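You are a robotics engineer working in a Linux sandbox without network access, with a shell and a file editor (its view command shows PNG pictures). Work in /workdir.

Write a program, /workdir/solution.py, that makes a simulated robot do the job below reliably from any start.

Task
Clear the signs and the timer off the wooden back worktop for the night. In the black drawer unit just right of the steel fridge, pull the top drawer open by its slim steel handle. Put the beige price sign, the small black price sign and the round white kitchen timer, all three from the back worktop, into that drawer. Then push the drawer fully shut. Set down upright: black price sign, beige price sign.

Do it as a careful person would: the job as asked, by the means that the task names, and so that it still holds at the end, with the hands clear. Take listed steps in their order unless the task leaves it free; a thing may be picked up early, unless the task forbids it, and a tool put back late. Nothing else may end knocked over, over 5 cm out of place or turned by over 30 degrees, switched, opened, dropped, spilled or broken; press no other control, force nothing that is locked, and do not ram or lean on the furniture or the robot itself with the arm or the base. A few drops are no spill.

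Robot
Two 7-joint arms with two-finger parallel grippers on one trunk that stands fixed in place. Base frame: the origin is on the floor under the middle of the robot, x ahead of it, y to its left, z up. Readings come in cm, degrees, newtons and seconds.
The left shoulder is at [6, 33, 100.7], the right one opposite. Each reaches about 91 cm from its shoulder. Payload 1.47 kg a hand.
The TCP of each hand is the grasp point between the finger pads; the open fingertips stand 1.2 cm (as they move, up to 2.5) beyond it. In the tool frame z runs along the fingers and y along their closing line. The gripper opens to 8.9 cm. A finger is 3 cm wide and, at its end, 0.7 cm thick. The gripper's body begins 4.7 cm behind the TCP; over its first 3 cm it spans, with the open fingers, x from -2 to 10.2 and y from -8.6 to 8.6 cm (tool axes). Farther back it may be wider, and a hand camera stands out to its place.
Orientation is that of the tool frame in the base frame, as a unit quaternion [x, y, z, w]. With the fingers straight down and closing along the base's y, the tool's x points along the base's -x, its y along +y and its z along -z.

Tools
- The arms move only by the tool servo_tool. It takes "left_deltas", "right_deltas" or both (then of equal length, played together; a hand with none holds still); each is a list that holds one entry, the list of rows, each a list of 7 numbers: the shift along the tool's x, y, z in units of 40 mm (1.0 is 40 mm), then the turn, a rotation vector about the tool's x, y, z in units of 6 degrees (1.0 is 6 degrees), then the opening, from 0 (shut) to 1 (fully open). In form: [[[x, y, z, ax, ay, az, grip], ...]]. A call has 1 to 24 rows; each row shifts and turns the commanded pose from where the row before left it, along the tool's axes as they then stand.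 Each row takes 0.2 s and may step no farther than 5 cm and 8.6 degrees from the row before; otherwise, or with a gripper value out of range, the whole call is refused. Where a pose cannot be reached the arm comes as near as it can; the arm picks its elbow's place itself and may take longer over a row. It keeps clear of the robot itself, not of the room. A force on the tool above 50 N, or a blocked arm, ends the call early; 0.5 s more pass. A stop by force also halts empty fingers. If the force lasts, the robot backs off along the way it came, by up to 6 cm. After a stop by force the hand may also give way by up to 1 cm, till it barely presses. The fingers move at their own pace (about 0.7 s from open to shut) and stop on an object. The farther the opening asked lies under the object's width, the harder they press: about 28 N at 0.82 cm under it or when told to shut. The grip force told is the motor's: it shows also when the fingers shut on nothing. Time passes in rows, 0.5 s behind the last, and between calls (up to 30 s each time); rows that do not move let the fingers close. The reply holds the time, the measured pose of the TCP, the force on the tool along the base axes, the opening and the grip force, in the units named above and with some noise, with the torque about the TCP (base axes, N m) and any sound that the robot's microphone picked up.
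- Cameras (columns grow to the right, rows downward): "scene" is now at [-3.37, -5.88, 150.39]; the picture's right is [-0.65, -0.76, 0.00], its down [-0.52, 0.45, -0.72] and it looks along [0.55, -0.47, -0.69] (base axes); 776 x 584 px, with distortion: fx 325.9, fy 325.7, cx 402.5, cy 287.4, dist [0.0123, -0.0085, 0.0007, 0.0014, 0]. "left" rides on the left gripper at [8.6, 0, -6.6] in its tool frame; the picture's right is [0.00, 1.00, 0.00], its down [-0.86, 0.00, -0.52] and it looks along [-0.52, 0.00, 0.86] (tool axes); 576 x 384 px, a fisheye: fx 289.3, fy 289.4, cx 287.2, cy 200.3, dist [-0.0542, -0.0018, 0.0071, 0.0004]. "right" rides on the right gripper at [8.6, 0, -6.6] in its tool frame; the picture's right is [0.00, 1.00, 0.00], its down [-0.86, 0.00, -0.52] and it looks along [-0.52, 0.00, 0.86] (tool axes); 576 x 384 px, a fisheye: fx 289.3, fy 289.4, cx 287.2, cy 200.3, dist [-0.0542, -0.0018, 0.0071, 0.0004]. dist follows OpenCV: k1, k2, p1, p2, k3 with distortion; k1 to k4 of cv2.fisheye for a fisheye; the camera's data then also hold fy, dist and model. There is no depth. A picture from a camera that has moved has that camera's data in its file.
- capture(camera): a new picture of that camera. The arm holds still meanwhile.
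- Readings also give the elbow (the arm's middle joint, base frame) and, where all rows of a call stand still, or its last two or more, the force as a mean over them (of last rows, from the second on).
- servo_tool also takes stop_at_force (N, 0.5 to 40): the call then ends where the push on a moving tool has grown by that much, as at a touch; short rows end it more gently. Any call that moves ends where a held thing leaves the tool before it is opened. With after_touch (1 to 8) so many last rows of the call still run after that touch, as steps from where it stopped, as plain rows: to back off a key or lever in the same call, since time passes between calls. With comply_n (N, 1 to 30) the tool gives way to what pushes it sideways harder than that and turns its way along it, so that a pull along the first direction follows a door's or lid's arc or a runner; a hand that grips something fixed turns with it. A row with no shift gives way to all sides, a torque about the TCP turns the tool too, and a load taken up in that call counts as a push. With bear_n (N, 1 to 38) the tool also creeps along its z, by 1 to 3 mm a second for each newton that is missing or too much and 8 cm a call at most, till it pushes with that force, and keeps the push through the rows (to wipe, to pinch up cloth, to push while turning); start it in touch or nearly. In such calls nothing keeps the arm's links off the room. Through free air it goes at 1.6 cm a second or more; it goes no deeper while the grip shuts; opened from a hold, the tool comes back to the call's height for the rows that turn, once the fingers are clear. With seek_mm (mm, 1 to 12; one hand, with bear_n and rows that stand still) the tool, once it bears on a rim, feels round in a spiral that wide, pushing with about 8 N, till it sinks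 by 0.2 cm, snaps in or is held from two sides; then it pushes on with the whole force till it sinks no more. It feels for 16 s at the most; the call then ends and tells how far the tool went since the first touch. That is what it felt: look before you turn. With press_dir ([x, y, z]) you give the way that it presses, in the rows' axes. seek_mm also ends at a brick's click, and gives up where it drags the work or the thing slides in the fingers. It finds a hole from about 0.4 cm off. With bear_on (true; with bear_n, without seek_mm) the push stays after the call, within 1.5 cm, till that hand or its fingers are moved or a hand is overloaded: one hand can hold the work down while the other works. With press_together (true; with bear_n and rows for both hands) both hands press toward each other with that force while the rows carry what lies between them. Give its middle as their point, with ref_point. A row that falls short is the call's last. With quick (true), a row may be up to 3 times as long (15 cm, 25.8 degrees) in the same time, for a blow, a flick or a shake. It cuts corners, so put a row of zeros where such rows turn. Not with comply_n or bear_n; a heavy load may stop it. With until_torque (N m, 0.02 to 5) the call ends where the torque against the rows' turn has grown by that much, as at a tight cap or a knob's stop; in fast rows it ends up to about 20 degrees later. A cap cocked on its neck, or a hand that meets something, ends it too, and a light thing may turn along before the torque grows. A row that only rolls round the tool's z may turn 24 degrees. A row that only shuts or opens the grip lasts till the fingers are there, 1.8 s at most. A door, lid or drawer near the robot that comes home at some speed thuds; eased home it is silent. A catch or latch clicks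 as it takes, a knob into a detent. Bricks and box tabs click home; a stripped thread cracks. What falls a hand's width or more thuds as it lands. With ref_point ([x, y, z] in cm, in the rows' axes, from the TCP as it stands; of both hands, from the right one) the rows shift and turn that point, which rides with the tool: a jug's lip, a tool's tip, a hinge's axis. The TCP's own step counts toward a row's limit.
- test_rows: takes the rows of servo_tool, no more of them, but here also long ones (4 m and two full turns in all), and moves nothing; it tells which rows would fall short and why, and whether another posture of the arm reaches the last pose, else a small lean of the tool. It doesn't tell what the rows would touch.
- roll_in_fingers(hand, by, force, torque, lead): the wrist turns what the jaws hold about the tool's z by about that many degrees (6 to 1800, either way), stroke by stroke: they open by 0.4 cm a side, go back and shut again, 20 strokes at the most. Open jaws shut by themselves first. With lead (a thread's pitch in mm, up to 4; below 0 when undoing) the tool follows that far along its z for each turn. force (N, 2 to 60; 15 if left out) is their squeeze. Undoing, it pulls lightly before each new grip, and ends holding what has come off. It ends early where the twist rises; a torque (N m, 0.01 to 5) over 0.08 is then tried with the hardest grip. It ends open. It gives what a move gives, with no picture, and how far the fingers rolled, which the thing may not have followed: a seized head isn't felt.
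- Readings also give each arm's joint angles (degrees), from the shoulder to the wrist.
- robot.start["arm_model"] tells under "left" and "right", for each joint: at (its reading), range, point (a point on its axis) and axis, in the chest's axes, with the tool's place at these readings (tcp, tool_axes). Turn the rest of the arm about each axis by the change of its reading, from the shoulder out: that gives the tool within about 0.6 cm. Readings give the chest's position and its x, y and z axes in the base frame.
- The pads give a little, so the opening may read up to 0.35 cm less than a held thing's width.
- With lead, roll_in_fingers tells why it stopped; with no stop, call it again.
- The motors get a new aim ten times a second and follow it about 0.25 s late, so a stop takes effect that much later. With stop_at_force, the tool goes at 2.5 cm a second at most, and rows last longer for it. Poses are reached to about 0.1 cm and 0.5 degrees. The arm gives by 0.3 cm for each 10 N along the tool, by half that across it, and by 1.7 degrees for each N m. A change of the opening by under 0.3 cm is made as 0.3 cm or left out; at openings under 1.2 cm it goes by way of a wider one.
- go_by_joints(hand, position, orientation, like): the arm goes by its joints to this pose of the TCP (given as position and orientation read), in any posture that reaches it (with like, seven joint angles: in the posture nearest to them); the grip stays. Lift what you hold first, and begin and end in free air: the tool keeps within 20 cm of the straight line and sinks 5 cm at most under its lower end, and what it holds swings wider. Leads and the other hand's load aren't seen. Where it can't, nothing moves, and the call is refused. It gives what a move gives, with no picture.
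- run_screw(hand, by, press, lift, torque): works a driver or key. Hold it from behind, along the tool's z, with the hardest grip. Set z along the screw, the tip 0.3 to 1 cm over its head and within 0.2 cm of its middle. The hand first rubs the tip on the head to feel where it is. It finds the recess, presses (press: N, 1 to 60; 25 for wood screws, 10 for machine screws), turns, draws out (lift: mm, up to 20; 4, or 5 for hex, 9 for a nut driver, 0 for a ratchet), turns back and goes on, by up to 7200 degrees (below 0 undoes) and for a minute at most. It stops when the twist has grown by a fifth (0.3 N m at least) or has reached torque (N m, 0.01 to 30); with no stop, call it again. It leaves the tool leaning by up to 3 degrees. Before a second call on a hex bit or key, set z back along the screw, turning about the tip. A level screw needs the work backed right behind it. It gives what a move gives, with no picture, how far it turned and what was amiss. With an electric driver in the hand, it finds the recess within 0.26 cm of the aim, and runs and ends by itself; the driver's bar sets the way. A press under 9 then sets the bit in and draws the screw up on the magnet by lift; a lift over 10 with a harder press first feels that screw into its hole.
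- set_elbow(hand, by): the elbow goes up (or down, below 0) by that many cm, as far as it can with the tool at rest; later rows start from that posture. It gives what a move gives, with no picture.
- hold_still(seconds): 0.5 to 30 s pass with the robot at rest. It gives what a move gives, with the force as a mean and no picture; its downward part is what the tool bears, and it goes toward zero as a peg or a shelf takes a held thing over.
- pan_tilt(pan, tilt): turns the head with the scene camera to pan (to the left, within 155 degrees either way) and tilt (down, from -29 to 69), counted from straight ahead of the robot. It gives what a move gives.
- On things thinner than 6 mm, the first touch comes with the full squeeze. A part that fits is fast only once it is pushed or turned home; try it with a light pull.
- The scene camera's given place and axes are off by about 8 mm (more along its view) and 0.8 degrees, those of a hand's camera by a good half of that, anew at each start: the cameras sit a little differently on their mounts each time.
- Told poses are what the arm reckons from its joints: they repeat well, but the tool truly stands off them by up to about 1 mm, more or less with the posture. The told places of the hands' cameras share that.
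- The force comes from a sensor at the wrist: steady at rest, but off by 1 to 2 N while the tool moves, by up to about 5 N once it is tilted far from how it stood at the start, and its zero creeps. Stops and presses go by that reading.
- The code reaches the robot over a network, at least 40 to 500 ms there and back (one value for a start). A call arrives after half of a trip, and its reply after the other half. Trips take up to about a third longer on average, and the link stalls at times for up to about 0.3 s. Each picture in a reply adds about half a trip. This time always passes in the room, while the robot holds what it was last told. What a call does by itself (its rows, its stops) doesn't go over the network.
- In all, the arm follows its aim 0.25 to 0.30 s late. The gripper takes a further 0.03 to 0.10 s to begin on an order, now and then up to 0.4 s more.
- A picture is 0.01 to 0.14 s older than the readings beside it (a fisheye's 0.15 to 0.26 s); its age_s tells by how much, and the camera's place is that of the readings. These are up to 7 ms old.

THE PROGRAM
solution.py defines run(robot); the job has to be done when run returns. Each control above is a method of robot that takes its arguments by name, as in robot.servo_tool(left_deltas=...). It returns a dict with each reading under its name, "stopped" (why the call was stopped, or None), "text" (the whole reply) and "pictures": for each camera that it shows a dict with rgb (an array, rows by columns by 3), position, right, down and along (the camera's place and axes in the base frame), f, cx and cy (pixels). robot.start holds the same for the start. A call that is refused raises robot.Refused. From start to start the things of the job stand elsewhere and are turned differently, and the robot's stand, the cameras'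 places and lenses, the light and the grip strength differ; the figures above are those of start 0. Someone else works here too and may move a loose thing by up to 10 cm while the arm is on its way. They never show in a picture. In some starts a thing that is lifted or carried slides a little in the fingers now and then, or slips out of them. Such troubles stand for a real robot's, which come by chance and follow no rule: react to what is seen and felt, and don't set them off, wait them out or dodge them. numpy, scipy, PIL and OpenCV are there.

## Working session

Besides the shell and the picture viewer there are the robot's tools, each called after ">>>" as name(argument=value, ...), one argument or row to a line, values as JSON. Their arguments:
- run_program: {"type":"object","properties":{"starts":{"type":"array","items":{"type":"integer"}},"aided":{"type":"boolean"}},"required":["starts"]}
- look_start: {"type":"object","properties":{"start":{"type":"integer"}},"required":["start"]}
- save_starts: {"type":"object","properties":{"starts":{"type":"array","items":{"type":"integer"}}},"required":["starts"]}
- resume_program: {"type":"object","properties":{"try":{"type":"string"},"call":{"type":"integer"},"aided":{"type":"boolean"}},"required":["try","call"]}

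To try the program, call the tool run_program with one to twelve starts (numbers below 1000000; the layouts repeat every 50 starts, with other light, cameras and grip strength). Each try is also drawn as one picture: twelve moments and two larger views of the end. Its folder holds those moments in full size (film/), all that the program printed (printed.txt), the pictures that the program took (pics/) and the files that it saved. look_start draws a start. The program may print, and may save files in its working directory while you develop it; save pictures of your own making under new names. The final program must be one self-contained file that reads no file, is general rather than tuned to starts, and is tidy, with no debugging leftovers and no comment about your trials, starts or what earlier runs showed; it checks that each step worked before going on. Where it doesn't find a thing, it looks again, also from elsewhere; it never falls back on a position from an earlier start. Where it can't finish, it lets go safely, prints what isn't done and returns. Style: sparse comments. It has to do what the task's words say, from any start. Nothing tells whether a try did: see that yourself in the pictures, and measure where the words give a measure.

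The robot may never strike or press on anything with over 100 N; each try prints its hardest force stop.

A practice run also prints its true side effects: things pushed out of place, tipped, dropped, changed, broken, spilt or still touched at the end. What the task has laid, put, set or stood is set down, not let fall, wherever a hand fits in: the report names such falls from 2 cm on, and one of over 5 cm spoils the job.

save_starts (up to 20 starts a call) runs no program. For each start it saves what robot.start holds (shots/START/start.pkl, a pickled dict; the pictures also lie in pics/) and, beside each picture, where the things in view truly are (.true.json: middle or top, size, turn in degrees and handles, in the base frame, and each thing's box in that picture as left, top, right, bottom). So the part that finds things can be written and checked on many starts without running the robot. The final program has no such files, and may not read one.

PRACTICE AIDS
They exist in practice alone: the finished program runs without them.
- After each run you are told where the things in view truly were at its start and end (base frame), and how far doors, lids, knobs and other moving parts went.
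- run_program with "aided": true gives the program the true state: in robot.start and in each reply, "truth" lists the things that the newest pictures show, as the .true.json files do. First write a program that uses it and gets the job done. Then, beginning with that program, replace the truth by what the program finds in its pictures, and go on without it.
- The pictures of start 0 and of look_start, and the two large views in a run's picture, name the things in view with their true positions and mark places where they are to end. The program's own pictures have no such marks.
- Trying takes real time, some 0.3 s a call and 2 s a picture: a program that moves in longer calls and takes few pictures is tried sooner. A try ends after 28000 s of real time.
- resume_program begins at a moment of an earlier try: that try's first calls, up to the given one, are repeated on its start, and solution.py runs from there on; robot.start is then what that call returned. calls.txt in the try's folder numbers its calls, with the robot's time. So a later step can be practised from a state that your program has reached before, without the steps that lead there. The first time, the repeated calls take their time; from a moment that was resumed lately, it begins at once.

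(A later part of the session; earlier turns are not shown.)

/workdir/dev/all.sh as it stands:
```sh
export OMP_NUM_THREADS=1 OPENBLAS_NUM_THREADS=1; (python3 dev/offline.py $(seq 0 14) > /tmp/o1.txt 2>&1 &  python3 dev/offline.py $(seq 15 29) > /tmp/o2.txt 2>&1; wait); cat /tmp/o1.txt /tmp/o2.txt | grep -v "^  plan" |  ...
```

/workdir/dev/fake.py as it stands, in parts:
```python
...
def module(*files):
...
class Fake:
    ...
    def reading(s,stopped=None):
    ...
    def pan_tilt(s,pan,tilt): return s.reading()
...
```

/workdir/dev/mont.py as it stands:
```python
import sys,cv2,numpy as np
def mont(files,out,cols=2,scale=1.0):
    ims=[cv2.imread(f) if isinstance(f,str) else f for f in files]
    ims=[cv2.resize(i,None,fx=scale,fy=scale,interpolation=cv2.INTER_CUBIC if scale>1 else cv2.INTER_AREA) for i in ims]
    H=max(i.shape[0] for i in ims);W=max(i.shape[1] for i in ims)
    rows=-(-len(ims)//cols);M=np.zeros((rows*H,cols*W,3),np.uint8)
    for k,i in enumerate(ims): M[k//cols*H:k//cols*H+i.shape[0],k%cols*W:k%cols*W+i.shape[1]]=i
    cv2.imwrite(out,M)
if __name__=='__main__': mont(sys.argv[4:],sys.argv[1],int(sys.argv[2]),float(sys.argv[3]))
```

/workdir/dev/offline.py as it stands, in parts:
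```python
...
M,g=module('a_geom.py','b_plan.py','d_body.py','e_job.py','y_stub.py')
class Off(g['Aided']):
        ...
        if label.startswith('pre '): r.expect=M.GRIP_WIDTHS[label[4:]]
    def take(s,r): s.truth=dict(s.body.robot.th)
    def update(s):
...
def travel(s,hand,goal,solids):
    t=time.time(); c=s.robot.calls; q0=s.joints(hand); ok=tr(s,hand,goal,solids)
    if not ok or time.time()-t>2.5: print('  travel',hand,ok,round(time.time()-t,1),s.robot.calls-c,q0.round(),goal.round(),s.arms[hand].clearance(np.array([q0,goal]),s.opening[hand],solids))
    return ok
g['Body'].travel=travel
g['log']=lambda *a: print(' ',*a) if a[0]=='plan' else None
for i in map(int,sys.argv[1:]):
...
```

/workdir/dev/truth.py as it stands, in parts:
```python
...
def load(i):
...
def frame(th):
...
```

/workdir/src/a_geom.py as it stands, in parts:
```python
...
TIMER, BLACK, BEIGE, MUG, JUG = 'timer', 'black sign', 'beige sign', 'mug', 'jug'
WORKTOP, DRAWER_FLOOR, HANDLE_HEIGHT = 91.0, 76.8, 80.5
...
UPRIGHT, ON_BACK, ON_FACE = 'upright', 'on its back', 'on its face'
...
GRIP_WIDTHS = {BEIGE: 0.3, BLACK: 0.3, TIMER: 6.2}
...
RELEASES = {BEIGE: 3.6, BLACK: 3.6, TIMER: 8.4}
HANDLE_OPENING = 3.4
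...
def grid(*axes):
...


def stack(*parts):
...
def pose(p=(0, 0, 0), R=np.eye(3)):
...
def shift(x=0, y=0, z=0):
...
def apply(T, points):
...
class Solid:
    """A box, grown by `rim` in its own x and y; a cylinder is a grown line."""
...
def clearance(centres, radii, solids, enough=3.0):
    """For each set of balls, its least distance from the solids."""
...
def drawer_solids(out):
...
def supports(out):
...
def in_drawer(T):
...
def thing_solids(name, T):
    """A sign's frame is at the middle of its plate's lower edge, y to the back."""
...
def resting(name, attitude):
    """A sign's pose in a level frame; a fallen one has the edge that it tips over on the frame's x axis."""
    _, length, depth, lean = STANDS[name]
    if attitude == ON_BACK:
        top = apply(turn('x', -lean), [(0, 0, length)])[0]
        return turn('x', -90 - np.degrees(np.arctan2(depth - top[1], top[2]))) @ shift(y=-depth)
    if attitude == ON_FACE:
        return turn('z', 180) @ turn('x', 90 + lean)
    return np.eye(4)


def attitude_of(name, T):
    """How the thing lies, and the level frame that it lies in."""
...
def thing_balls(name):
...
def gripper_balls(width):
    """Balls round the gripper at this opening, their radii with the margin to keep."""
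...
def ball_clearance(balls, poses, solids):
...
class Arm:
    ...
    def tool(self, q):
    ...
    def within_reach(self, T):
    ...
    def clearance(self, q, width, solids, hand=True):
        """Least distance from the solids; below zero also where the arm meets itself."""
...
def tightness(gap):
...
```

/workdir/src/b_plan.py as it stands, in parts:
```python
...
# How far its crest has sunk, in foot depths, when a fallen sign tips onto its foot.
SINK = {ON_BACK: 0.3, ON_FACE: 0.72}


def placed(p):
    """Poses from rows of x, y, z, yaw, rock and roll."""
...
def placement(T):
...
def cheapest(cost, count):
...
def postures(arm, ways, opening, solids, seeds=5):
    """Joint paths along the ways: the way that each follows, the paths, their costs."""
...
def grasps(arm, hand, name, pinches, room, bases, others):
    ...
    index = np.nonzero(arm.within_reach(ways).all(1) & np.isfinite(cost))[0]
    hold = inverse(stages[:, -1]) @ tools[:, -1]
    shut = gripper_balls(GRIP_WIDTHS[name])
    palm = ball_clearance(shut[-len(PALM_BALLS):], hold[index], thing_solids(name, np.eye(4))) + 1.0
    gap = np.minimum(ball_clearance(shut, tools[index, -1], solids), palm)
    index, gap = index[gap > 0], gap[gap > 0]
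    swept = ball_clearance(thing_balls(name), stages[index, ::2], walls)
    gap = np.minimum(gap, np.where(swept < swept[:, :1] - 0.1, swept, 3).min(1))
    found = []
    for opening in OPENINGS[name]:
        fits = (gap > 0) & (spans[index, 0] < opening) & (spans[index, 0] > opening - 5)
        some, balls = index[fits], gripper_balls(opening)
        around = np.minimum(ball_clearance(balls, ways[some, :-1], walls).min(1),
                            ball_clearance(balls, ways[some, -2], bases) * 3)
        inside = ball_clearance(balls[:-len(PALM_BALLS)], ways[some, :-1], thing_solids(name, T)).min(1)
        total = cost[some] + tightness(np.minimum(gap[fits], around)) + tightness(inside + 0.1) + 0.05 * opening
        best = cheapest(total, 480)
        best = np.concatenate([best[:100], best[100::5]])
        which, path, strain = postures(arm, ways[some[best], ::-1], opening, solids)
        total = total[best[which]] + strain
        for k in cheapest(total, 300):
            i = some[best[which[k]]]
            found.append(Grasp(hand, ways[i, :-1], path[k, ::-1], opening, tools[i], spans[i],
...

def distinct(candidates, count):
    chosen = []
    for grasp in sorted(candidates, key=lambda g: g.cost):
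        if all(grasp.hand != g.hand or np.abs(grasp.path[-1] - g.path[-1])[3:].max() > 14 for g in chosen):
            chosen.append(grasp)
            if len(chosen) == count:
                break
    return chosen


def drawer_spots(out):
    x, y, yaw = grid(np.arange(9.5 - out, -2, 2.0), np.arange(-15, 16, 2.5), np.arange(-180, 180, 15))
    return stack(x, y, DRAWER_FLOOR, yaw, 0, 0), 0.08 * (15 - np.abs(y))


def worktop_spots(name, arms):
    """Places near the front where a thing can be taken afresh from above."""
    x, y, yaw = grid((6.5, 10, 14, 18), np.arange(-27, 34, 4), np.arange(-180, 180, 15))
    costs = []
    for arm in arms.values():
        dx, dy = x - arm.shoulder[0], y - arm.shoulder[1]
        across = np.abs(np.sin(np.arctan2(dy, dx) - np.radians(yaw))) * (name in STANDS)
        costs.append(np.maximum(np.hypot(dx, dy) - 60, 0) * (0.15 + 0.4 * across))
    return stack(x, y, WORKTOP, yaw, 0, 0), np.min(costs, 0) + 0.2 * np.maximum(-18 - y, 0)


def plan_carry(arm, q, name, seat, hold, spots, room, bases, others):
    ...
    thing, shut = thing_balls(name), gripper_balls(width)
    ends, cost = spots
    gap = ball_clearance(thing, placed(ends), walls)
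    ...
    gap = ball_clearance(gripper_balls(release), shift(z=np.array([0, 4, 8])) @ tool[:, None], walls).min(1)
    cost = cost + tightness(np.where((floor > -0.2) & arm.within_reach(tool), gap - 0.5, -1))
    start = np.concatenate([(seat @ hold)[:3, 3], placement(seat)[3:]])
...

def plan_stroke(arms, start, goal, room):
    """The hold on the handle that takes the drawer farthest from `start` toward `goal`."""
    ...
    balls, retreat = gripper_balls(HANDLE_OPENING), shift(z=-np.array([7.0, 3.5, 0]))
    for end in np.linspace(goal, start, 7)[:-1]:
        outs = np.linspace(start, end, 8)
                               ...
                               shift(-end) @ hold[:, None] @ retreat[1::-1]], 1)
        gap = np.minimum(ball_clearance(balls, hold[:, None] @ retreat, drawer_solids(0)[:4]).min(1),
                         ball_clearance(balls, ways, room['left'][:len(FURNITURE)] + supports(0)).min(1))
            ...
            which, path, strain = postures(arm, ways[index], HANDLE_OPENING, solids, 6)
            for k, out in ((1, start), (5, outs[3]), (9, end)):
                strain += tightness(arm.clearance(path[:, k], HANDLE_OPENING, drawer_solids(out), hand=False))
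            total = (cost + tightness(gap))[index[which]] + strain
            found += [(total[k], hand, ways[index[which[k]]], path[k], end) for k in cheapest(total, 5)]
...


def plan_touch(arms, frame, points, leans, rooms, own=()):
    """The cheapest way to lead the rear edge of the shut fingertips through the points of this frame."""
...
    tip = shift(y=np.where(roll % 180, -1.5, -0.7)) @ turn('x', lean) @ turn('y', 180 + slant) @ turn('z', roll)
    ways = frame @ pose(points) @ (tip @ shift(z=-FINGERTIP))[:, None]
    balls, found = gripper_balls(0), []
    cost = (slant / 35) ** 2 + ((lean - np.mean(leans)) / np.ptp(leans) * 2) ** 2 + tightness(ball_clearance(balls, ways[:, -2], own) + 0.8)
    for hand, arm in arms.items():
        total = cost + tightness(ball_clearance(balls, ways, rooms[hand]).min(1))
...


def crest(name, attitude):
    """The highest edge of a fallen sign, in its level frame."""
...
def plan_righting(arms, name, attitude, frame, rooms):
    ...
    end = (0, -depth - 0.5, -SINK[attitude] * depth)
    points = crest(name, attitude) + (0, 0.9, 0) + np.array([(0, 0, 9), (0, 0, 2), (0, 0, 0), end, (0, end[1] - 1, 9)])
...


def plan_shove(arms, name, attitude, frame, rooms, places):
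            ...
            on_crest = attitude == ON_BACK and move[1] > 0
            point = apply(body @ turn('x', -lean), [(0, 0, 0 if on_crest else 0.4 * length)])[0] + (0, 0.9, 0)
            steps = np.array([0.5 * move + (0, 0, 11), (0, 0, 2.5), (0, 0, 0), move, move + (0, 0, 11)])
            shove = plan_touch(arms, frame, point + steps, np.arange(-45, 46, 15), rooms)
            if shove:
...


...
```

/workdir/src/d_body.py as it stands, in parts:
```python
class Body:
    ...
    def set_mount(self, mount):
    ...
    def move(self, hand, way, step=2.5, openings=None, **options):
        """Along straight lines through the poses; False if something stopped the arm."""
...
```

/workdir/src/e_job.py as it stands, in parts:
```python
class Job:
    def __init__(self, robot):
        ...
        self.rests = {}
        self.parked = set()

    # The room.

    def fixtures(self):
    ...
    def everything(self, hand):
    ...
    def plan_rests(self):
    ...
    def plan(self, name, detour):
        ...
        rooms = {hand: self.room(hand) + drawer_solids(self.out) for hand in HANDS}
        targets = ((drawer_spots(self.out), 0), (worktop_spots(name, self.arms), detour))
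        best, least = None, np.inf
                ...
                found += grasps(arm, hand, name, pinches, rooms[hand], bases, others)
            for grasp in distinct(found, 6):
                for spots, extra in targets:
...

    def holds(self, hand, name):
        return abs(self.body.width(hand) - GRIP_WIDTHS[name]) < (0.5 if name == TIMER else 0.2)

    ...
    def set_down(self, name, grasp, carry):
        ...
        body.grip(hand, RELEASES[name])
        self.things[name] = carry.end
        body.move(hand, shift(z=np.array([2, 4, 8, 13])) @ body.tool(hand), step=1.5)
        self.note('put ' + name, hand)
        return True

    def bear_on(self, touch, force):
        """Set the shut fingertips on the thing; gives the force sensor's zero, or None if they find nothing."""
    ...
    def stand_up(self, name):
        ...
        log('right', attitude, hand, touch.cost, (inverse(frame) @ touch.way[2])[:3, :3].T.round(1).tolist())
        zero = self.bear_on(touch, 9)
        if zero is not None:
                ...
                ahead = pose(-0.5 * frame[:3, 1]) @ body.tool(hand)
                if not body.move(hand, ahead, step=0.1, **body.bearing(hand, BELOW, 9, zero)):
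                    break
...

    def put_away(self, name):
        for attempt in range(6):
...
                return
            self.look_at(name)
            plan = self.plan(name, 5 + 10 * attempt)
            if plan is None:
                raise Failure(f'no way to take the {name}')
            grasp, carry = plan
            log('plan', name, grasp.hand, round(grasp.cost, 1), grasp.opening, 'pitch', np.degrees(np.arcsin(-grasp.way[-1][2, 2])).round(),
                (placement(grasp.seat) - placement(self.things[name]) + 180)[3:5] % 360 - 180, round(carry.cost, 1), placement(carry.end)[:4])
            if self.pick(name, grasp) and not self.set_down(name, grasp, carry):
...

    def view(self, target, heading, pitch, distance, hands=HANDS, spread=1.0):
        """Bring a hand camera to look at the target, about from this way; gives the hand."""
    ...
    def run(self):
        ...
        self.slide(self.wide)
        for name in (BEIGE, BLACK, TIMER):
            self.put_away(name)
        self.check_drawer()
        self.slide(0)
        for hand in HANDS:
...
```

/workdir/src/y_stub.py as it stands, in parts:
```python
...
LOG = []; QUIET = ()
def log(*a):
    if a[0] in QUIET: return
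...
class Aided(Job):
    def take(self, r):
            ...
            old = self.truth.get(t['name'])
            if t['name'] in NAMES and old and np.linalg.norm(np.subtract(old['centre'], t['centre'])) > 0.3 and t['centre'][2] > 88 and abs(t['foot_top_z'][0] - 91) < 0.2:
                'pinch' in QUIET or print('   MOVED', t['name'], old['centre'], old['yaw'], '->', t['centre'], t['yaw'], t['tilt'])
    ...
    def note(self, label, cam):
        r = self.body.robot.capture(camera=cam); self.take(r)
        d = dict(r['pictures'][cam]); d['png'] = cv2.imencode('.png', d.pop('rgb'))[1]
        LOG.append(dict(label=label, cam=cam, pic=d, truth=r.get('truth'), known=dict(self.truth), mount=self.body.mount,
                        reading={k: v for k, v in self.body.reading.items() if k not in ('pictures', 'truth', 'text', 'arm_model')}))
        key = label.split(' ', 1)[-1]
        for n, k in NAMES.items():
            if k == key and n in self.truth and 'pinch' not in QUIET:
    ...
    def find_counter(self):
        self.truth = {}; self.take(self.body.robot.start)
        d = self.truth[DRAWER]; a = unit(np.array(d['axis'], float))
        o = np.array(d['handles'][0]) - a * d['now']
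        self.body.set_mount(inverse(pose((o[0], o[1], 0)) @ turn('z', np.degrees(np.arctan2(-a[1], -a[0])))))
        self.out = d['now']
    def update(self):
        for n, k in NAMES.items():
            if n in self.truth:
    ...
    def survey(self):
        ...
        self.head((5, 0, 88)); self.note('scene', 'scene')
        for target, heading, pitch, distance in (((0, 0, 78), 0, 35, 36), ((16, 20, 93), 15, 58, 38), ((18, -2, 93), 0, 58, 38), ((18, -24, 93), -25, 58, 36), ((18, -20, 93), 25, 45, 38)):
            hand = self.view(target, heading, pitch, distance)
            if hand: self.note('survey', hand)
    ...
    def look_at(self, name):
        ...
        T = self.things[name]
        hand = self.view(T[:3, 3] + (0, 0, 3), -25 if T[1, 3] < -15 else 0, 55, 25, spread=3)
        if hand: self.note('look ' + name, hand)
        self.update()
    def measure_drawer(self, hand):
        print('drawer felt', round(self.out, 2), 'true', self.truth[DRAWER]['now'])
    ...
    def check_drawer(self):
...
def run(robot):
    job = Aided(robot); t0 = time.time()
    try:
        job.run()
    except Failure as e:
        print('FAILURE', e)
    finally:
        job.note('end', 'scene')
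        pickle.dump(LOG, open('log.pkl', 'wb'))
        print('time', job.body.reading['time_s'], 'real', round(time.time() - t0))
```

View /tmp/a.png

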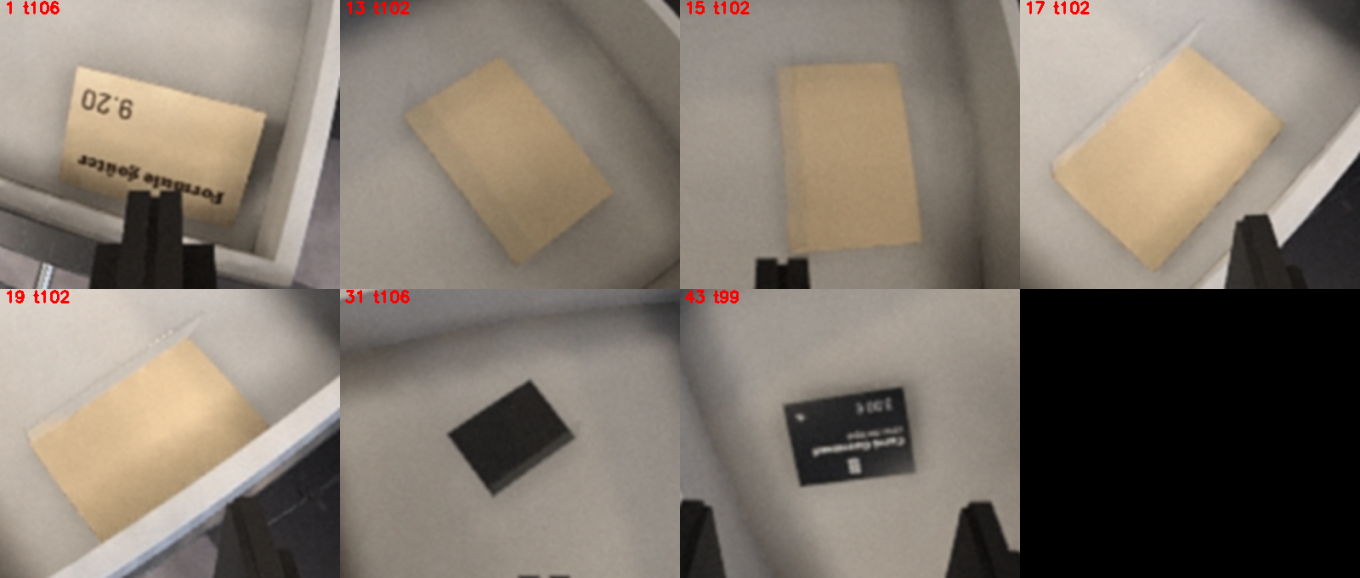

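```bash
cd /workdir; python3 - <<'E'
import pickle,cv2,numpy as np,sys
sys.path.insert(0,'dev')
from mont import mont
ims=[]
for s in (1,17,26):
    L=pickle.load(open(f'runs/012_start{s}/log.pkl','rb'))
    for e in L[2:6:1]:
        ims.append(cv2.imdecode(e['pic']['png'],1)[...,::-1])
mont([ims[i] for i in (0,1,2,4,5,6,8,9,10)],'/tmp/a.png',3,1)
E
```

```text
(no output)
```

View /tmp/a.png

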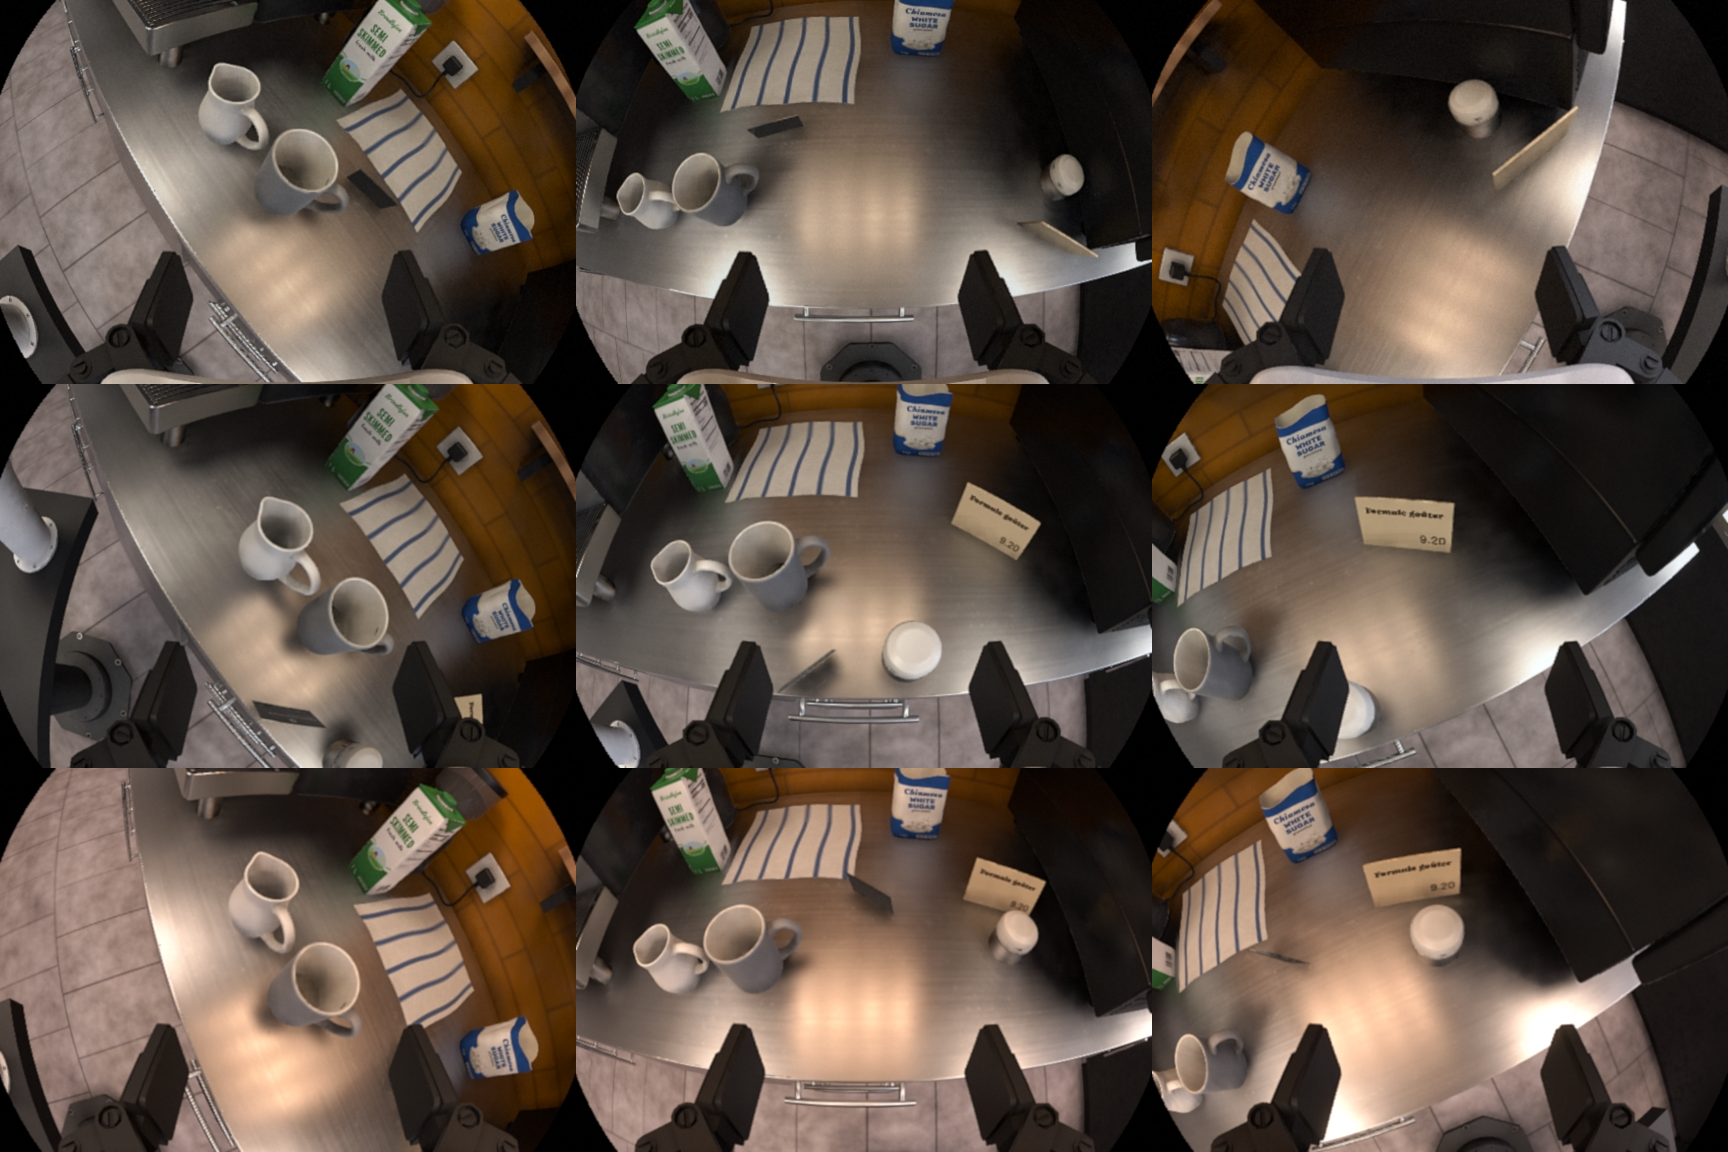

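```bash
cd /workdir; python3 - <<'E'
p='src/b_plan.py'; s=open(p).read()
s=s.replace('''def plan_touch(arms, frame, points, leans, rooms, own=()):
    """The cheapest way to lead the rear edge of the shut fingertips through the points of this frame."""
    lean, slant, roll = grid(leans, np.arange(-45, 46, 15), (0, 90, 180, 270))
    tip = shift(y=np.where(roll % 180, -1.5, -0.7)) @ turn''','''def plan_touch(arms, frame, points, leans, overhang, rooms, own=()):
    """The cheapest way to lead the shut fingertips through the points; they reach `overhang` behind them."""
    lean, slant, roll = grid(leans, np.arange(-45, 46, 15), (0, 90, 180, 270))
    half = np.where(roll % 180, 1.5, 0.7)
    tip = shift(y=np.minimum(overhang - half, half - 0.45)) @ turn''')
s=s.replace("+ tightness(ball_clearance(balls, ways[:, -2], own) + 0.8)\n","+ 2 * np.maximum(overhang - 2 * half, 0)\n    cost += tightness(ball_clearance(balls, ways[:, -2], own) + 2.0)\n")
s=s.replace("crest(name, attitude) + (0, 0.9, 0) + np.array","crest(name, attitude) + np.array")
s=s.replace("    return plan_touch(arms, frame, points, (-10, 0, 10, 20), rooms, thing_solids(name, standing)[:1] * (attitude == ON_FACE))",
"""    if attitude == ON_BACK:
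        return plan_touch(arms, frame, points, (-10, 0, 10, 20), 0.9, rooms)
    return plan_touch(arms, frame, points, (-10, 0, 10, 20), 0.6 * depth, rooms, thing_solids(name, standing)[:1])""")
s=s.replace("0.4 * length)])[0] + (0, 0.9, 0)","0.4 * length)])[0]").replace("np.arange(-45, 46, 15), rooms)","np.arange(-45, 46, 15), 0.8, rooms)")
s=s.replace("SINK = {ON_BACK: 0.3, ON_FACE: 0.72}","SINK = {ON_BACK: 0.3, ON_FACE: 0.72}\nRIGHTING_FORCE = {ON_BACK: 9, ON_FACE: 4}")
s=s.replace('''        if all(grasp.hand != g.hand or np.abs(grasp.path[-1] - g.path[-1])[3:].max() > 14 for g in chosen):
''','''        if all(grasp.hand != g.hand or differ(grasp, g) for g in chosen):
''').replace("def distinct(candidates, count):\n",'''def distinct(name, candidates, count):
    def differ(a, b):
        if name == TIMER:
            return np.abs(a.hold[2, :3] - b.hold[2, :3]).max() > 0.1
        return np.abs(a.path[-1] - b.path[-1])[3:].max() > 14

''')
open(p,'w').write(s)
p='src/e_job.py'; s=open(p).read()
s=s.replace("distinct(found, 6)","distinct(name, found, 8)").replace("zero = self.bear_on(touch, 9)","force = RIGHTING_FORCE[attitude]\n        zero = self.bear_on(touch, force)").replace("BELOW, 9, zero)","BELOW, force, zero)")
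open(p,'w').write(s)
E
bash dev/all.sh; grep -A14 "start 22" /tmp/o2.txt | cut -c1-150
```

```text
start 0 done 12 s; sim 187 calls 93 short 0 
start 1 travel right False 0.0 0 [ 0. -75. 0. 95. -0. 45. 0.] [ 77. 2. 18. 136. -46. 55. 36.] [ 3. -1.2] travel right False 0.0 0 [ 0. -75. 0. 95. -0. 45. 0.] [ 66. 3. 29. 136. -46. 55. 36.] [ 3. -1.2] travel right False 0.0 0 [ 0. -75. 0. 95. -0. 45. 0.] [ 45. 4. 50. 136. -47. 56. 37.] [ 3. -1.2] travel right False 0.0 0 [ 0. -75. 0. 95. -0. 45. 0.] [ 39. 4. 56. 136. -48. 57. 38.] [ 3. -1.2] travel right False 0.0 0 [ 0. -75. 0. 95. -0. 45. 0.] [ 33. 5. 62. 136. -49. 57. 38.] [ 3. -1.2] done 17 s; sim 225 calls 113 short 0 
start 2 done 10 s; sim 220 calls 108 short 0 
start 3 done 11 s; sim 180 calls 90 short 0 
start 4 done 11 s; sim 201 calls 100 short 0 
start 5 done 21 s; sim 191 calls 94 short 0 
start 6 done 18 s; sim 193 calls 94 short 0 
start 7 done 15 s; sim 222 calls 112 short 0 
start 8 done 12 s; sim 246 calls 123 short 7 
start 9 done 9 s; sim 172 calls 85 short 0 
start 10 done 9 s; sim 191 calls 95 short 0 
start 11 done 12 s; sim 193 calls 96 short 0 
start 12 done 13 s; sim 200 calls 100 short 0 
start 13 done 18 s; sim 216 calls 106 short 0 
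start 14 done 11 s; sim 199 calls 100 short 0 
start 15 done 9 s; sim 188 calls 94 short 0 
start 16 done 9 s; sim 196 calls 98 short 0 
start 17 done 13 s; sim 228 calls 115 short 0 
start 18 done 16 s; sim 193 calls 97 short 0 
start 19 done 8 s; sim 192 calls 96 short 0 
start 20 done 11 s; sim 192 calls 96 short 0 
start 21 done 12 s; sim 193 calls 96 short 0 
start 22 done 8 s; sim 220 calls 110 short 0 
start 23 travel right True 3.3 4 [ 27. 33. 79. 125. -55. 91. -130.] [ 0. -75. 0. 95. 0. 45. 0.] [0.9 3. ] done 21 s; sim 245 calls 121 short 0 
start 24 done 13 s; sim 204 calls 101 short 0 
start 25 done 8 s; sim 189 calls 94 short 0 
start 26 done 23 s; sim 209 calls 102 short 0 
start 27 done 14 s; sim 212 calls 105 short 0 
start 28 FAILURE the timer could not be put away done 29 s; sim 373 calls 182 short 0 
start 29 done 12 s; sim 220 calls 111 short 0
start 22
  plan beige sign right 1.5 4.6 pitch 51.0 [0. 0.] 2.2 [ -7.7 -10.   76.8 -75. ]
  plan black sign right 1.6 4.6 pitch 74.0 [0. 0.] 0.9 [-11.7  12.5  76.8 -60. ]
  plan timer right 1.6 8.9 pitch 80.0 [0. 0.] 5.9 [-7.7  2.5 76.8 -0. ]
  done 8 s; sim 220 calls 110 short 0
start 23
  travel right True 3.3 4 [  27.   33.   79.  125.  -55.   91. -130.] [  0. -75.   0.  95.   0.  45.   0.] [0.9 3. ]
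  plan beige sign right 14.9 4.6 pitch 49.0 [ 0. 46.] 2.6 [ -15.    10.    76.8 -105. ]
  plan black sign left 1.4 4.6 pitch 74.0 [0. 0.] 1.1 [-11.  -15.   76.8  30. ]
  plan timer right 2.3 8.9 pitch 60.0 [0. 0.] 3.8 [-11.   -5.   76.8 180. ]
  done 21 s; sim 245 calls 121 short 0
start 24
  plan beige sign right 6.6 6.8 pitch 73.0 [-15.  24.] 2.6 [-11.5 -15.   76.8 -15. ]
  plan black sign left 2.1 4.6 pitch 50.0 [0. 0.] 1.2 [ -7.5  -7.5  76.8 -15. ]
  plan timer right 1.5 8.9 pitch 80.0 [0. 0.] 1.0 [ -11.5   10.    76.8 -150. ]
```

```bash
cd /workdir; grep -A12 "start 28" /tmp/o2.txt | cut -c1-150; grep -A6 "start 8" /tmp/o1.txt | cut -c1-150; cat > /tmp/d.py <<'E'
import sys; sys.path.insert(0,'/workdir/dev')
from fake import *
M,g=module('a_geom.py','b_plan.py','d_body.py','e_job.py','y_stub.py')
r=Fake(M,1); j=g['Job'](r); j.body.set_mount(r.mount); j.plan_rests(); j.out=j.wide; print(j.wide, M.placement(r.mount))
q=np.array([[77,2,18,136,-46,55,36.]]); a=j.arms['right']; print(a.tool(q)[0])
for k,s in enumerate(j.everything('right')):
    c=a.clearance(q,3.4,[s])[0]
    if c<1: print(k,c,s.low,s.high)
r=Fake(M,28); j=g['Job'](r); j.body.set_mount(r.mount); j.plan_rests(); j.out=j.wide; print(j.wide, M.placement(r.mount),[a.shoulder for a in j.arms.values()])
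E
python3 /tmp/d.py
```

```text
start 28
  plan beige sign right 2.5 4.6 pitch 62.0 [0. 0.] 5.7 [-7.1  2.5 76.8 75. ]
  plan black sign right 1.7 4.6 pitch 74.0 [0. 0.] 8.4 [-11.1 -12.5  76.8 -90. ]
  plan timer right 1.3 8.9 pitch 90.0 [0. 0.] 0.2 [  6.5 -15.   91.   -0. ]
  plan timer right 1.3 8.9 pitch 90.0 [0. 0.] 0.1 [  6.5 -15.   91.   -0. ]
  plan timer right 1.3 8.9 pitch 90.0 [0. 0.] 0.1 [  6.5 -15.   91.   -0. ]
  plan timer right 1.3 8.9 pitch 90.0 [0. 0.] 0.1 [  6.5 -15.   91.   -0. ]
  plan timer right 1.3 8.9 pitch 90.0 [0. 0.] 0.1 [  6.5 -15.   91.   -0. ]
  plan timer right 1.3 8.9 pitch 90.0 [0. 0.] 0.1 [  6.5 -15.   91.   -0. ]
  FAILURE the timer could not be put away
  done 29 s; sim 373 calls 182 short 0
start 29
  plan beige sign left 1.3 4.6 pitch 62.0 [0. 0.] 2.3 [ -15.5  -10.    76.8 -105. ]
start 8
  plan beige sign right 1.2 4.6 pitch 62.0 [0. 0.] 1.4 [-7.5 10.  76.8 90. ]
  plan black sign left 1.6 4.6 pitch 70.0 [0. 0.] 0.7 [ -9.5 -12.5  76.8  90. ]
  plan timer right 3.0 8.9 pitch 40.0 [0. 0.] 1.5 [ 10.   9.  91. -75.]
  plan timer left 1.3 8.9 pitch 90.0 [0. 0.] 1.4 [-11.5  -2.5  76.8 -60. ]
  done 12 s; sim 246 calls 123 short 7
start 9
29.0 [-47.  -4.  -0.  -0.   0.   0.]
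[[ -0.    0.8   0.6 -33.3]
 [  1.    0.    0.    4.3]
 [  0.    0.6  -0.8  87. ]
 [  0.    0.    0.    1. ]]
22.606958851545045 [-57. -14.  -0.  45.   0.   0.] [array([-76.1,  13.6, 100.7]), array([-29.4, -33.1, 100.7])]
```

```bash
cd /workdir; python3 - <<'E'
p='src/b_plan.py'; s=open(p).read()
s=s.replace('''def drawer_spots(out):
    x, y, yaw = grid(np.arange(9.5 - out, -2, 2.0), np.arange(-15, 16, 2.5), np.arange(-180, 180, 15))
    return stack(x, y, DRAWER_FLOOR, yaw, 0, 0), 0.08 * (15 - np.abs(y))


def worktop_spots(name, arms):''','''def drawer_spots(name, out, reserved):
    x, y, yaw = grid(np.arange(9.5 - out, -2, 2.0), np.arange(-15, 16, 2.5), np.arange(-180, 180, 15))
    spots = stack(x, y, DRAWER_FLOOR, yaw, 0, 0)
    crowding = np.clip(1.5 - ball_clearance(thing_balls(name), placed(spots), reserved), 0, 2)
    return spots, 0.05 * (15 - np.abs(y)) + 4 * crowding


def worktop_spots(name, arms, tried):''')
s=s.replace("""    return stack(x, y, WORKTOP, yaw, 0, 0), np.min(costs, 0) + 0.2 * np.maximum(-18 - y, 0)
""","""    again = sum(np.maximum(14 - np.hypot(x - T[0, 3], y - T[1, 3]), 0) for T in tried)
    return stack(x, y, WORKTOP, yaw, 0, 0), np.min(costs, 0) + 0.2 * np.maximum(-18 - y, 0) + again
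""")
s=s.replace("(floor > -0.2) & arm.within_reach(tool)","(floor > -0.2) & arm.within_reach(shift(z=9) @ tool)")
open(p,'w').write(s)
p='src/e_job.py'; s=open(p).read()
s=s.replace("        self.parked = set()\n","        self.parked = set()\n        self.reserved = []\n        self.staged = {name: [] for name in GRIP_WIDTHS}\n")
s=s.replace("targets = ((drawer_spots(self.out), 0), (worktop_spots(name, self.arms), detour))","targets = ((drawer_spots(name, self.out, self.reserved * (name != TIMER)), 0),\n                   (worktop_spots(name, self.arms, self.staged[name]), detour))")
s=s.replace("""        self.things[name] = carry.end
        body.move(hand, shift(z=np.array([2, 4, 8, 13])) @ body.tool(hand), step=1.5)
""","""        self.things[name] = carry.end
        if not in_drawer(carry.end):
            self.staged[name].append(carry.end)
        body.move(hand, shift(z=13 if in_drawer(carry.end) else 7.5) @ body.tool(hand), step=1.5)
""")
s=s.replace('''    def holds(self''','''    def reserve(self):
        """Keep the signs away from where the wide open hand is to leave the timer."""
        plan = self.plan(TIMER, np.inf)
        if plan:
            balls = gripper_balls(RELEASES[TIMER])
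            self.reserved = thing_solids(TIMER, plan[1].end) + [
                Solid((0, 0, 0, 0, -r, 15), pose(c), r) for c, r in zip(apply(plan[1].way[-1], balls[:, :3]), balls[:, 3])]

    def holds(self''')
s=s.replace("        for name in (BEIGE, BLACK, TIMER):\n","        self.reserve()\n        for name in (BEIGE, BLACK, TIMER):\n")
open(p,'w').write(s)
p='dev/offline.py'; s=open(p).read()
s=s.replace("    return ok\n","    if not ok: print([(k,round(s.arms[hand].clearance(goal[None],s.opening[hand],[x])[0],1),x.low.round(),x.high.round()) for k,x in enumerate(solids) if s.arms[hand].clearance(goal[None],s.opening[hand],[x])[0]<0][:2],s.opening)\n    return ok\n")
open(p,'w').write(s)
E
OMP_NUM_THREADS=1 python3 dev/offline.py 1 28 8 22 | cut -c1-220 | grep -v "travel right F"
```

```text
start 1
  plan beige sign left 1.0 4.6 pitch 73.0 [0. 0.] 0.6 [ -9.5 -10.   76.8  90. ]
  plan black sign left 1.8 4.6 pitch 70.0 [0. 0.] 7.5 [-5.5 -2.5 76.8 -0. ]
  plan timer right 2.3 8.9 pitch 60.0 [0. 0.] 2.8 [-13.5   5.   76.8  75. ]
[(28, np.float64(-1.2), array([-48.,  14.,  94.]), array([-34.,  28., 108.]))] {'left': np.float64(3.6), 'right': 3.4}
[(28, np.float64(-1.2), array([-48.,  14.,  94.]), array([-34.,  28., 108.]))] {'left': np.float64(3.6), 'right': 3.4}
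[(28, np.float64(-1.2), array([-48.,  14.,  94.]), array([-34.,  28., 108.]))] {'left': np.float64(3.6), 'right': 3.4}
[(28, np.float64(-1.2), array([-48.,  14.,  94.]), array([-34.,  28., 108.]))] {'left': np.float64(3.6), 'right': 3.4}
[(28, np.float64(-1.2), array([-48.,  14.,  94.]), array([-34.,  28., 108.]))] {'left': np.float64(3.6), 'right': 3.4}
  done 27 s; sim 222 calls 113 short 0
start 28
  plan beige sign right 2.5 4.6 pitch 62.0 [0. 0.] 7.1 [ -5.1 -10.   76.8 105. ]
  plan black sign right 1.8 4.6 pitch 74.0 [0. 0.] 6.3 [-5.1  5.  76.8 60. ]
  plan timer right 1.4 8.9 pitch 80.0 [0. 0.] 7.7 [ -9.1  12.5  76.8 105. ]
  done 25 s; sim 197 calls 97 short 0
start 8
  plan beige sign right 1.2 4.6 pitch 62.0 [0. 0.] 1.6 [ -9.5  10.   76.8 105. ]
  plan black sign left 1.6 4.6 pitch 70.0 [0. 0.] 8.6 [ -9.5 -12.5  76.8  90. ]
  plan timer right 3.0 8.9 pitch 40.0 [0. 0.] 1.6 [  6.5   5.   91.  -75. ]
  plan timer left 1.3 8.9 pitch 90.0 [0. 0.] 1.3 [ -11.5   -2.5   76.8 -120. ]
  done 26 s; sim 242 calls 122 short 0
start 22
  plan beige sign right 2.8 4.6 pitch 90.0 [ 0. 12.] 2.4 [ -7.7   7.5  76.8 -60. ]
  plan black sign right 1.6 4.6 pitch 74.0 [0. 0.] 4.5 [-11.7 -15.   76.8 -60. ]
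  plan timer right 1.6 8.9 pitch 80.0 [0. 0.] 5.7 [-7.7 -5.  76.8 -0. ]
  done 21 s; sim 211 calls 106 short 0
```

```bash
cd /workdir; python3 - <<'E'
p='src/b_plan.py'; s=open(p).read()
s=s.replace("+ 4 * crowding","+ 2 * crowding")
a=s.index("        gap = np.minimum(ball_clearance(balls, hold[:, None] @ retreat"); b=s.index("            for k, out in ((1, start)")
s=s[:a]+'''        found = []
        for hand, arm in arms.items():
            solids = rooms[hand] + supports(0)
            tight = cost + tightness(np.minimum(front, ball_clearance(balls, ways, solids).min(1)))
            index = cheapest(tight, 300)
            which, path, strain = postures(arm, ways[index], HANDLE_OPENING, solids, 6)
'''+s[b:]
s=s.replace("total = (cost + tightness(gap))[index[which]] + strain","total = tight[index[which]] + strain").replace("def plan_stroke(arms, start, goal, room):","def plan_stroke(arms, start, goal, rooms):")
s=s.replace("    for end in np.linspace(goal, start, 7)[:-1]:","    front = ball_clearance(balls, hold[:, None] @ retreat, drawer_solids(0)[:4]).min(1)\n    for end in np.linspace(goal, start, 7)[:-1]:")
open(p,'w').write(s)
p='src/y_stub.py'; s=open(p).read()
a=s.index("        for target, heading, pitch, distance in (("); b=s.index("            hand = self.view(target")
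s=s[:a]+'''        for target, heading, pitch, distance in (((0, 0, 78), 0, 35, 36), ((14, 18, 93), -20, 55, 38), ((26, 12, 93), 10, 68, 36), ((18, 8, 93), 35, 48, 40), ((18, -8, 93), -30, 48, 40), ((18, -22, 93), 15, 50, 38), ((20, -26, 93), -50, 52, 36)):
'''+s[b:]
a=s.index("        hand = self.view(T[:3, 3] + (0, 0, 3), -25"); b=s.index("    def measure_drawer")
s=s[:a]+'''        for h in (-35, 30):
            hand = self.view(T[:3, 3] + (0, 0, 3), h - 15 * (T[1, 3] < -20), 62 if in_drawer(T) else 52, 25, spread=3)
            if hand: self.note('look ' + name, hand)
        self.update()
'''+s[b:]
s=s.replace("        self.truth = {}; self.take(self.body.robot.start)\n","        self.truth = {}; self.take(self.body.robot.start)\n")
s=s.replace("        self.out = d['now']\n    def update","""        self.out = d['now']
        for cam, d in self.body.robot.start.get('pictures', {}).items(): self.keep('start', cam, d, self.body.robot.start.get('truth'))
    def update""")
s=s.replace("""        d = dict(r['pictures'][cam]); d['png']""","""        self.keep(label, cam, r['pictures'][cam], r.get('truth'))
        self.tell(label)
    def keep(self, label, cam, d, truth):
        d = dict(d); d['png']""").replace("truth=r.get('truth'), known","truth=truth, known").replace("        key = label.split(' ', 1)[-1]\n","    def tell(self, label):\n        key = label.split(' ', 1)[-1]\n")
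s=s.replace("""    except Failure as e:
        print('FAILURE', e)
    finally:
        job.note('end', 'scene')
""","""    except Failure as e:
        res = 'FAILURE %s' % e
    finally:
        job.note('end', 'scene'); robot.pan_tilt(pan=150, tilt=-20)
        open('notes.txt', 'w').write(''.join(TEXT)); real_print(res, [l[:60] for l in ''.join(TEXT).splitlines() if l.lstrip().startswith(('LOST', 'MOVED', 'right', 'shove'))])
""").replace("job = Aided(robot); t0","job = Aided(robot); res = 'ok'; t0").replace("        print('time', job.body.reading['time_s'], 'real', round(time.time() - t0))\n","")
s=s.replace("def log(*a):","TEXT = []; real_print = print\ndef print(*a, end='\\n'):\n    TEXT.append(' '.join(map(str, a)) + end)\n    if LOUD: real_print(*a, end=end)\nLOUD = False\ndef log(*a):")
s=s.replace("and abs(t['foot_top_z'][0] - 91) < 0.2:","and abs(t['foot_top_z'][0] - 91) < 0.2 and t['tilt'] == 0 == old['tilt']:")
open(p,'w').write(s)
p='src/e_job.py'; s=open(p).read()
s=s.replace("""            if in_drawer(self.things[name]):
                return
            self.look_at(name)
""","""            self.look_at(name)
            if attitude_of(name, self.things[name])[0] != UPRIGHT:
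                self.stand_up(name)
                continue
            if in_drawer(self.things[name]):
                return
""").replace("for attempt in range(6):","for attempt in range(10):")
s=s.replace("        self.check_drawer()\n","")
open(p,'w').write(s)
p='dev/offline.py'; s=open(p).read()
s=s.replace("g['log']=lambda *a: print","g['LOUD']=True\ng['log']=lambda *a: print").replace("    def take(s,r)","    def keep(s,*a): pass\n    def take(s,r)")
open(p,'w').write(s)
E
echo "LOUD = True" >> src/x_top.py
OMP_NUM_THREADS=1 python3 dev/offline.py 1 28 23 | cut -c1-220 ; dev/build.sh a_geom.py b_plan.py d_body.py e_job.py y_stub.py
```

```text
start 1
  plan beige sign left 1.0 4.6 pitch 73.0 [0. 0.] 0.6 [ -9.5 -10.   76.8  90. ]
  plan black sign left 2.6 4.6 pitch 74.0 [0. 0.] 6.2 [-15.5  10.   76.8 165. ]
  plan timer right 2.3 8.9 pitch 60.0 [0. 0.] 5.2 [-11.5  15.   76.8 -75. ]
  done 26 s; sim 283 calls 141 short 0
start 28
  plan beige sign right 2.5 4.6 pitch 62.0 [0. 0.] 5.9 [ -5.1  -0.   76.8 105. ]
  plan black sign right 1.7 4.6 pitch 74.0 [0. 0.] 8.6 [-11.1 -12.5  76.8 -90. ]
  plan timer right 1.4 8.9 pitch 80.0 [0. 0.] 6.7 [ -9.1  12.5  76.8 105. ]
  done 25 s; sim 253 calls 126 short 0
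start 23
  plan beige sign right 14.9 4.6 pitch 49.0 [ 0. 46.] 2.4 [ -15.    10.    76.8 -105. ]
  plan black sign left 1.4 4.6 pitch 74.0 [0. 0.] 3.0 [-5.  -7.5 76.8 45. ]
  plan timer right 2.3 8.9 pitch 60.0 [0. 0.] 4.6 [  -9.   -15.    76.8 -150. ]
  done 22 s; sim 270 calls 135 short 0
1194 /workdir/solution.py
```

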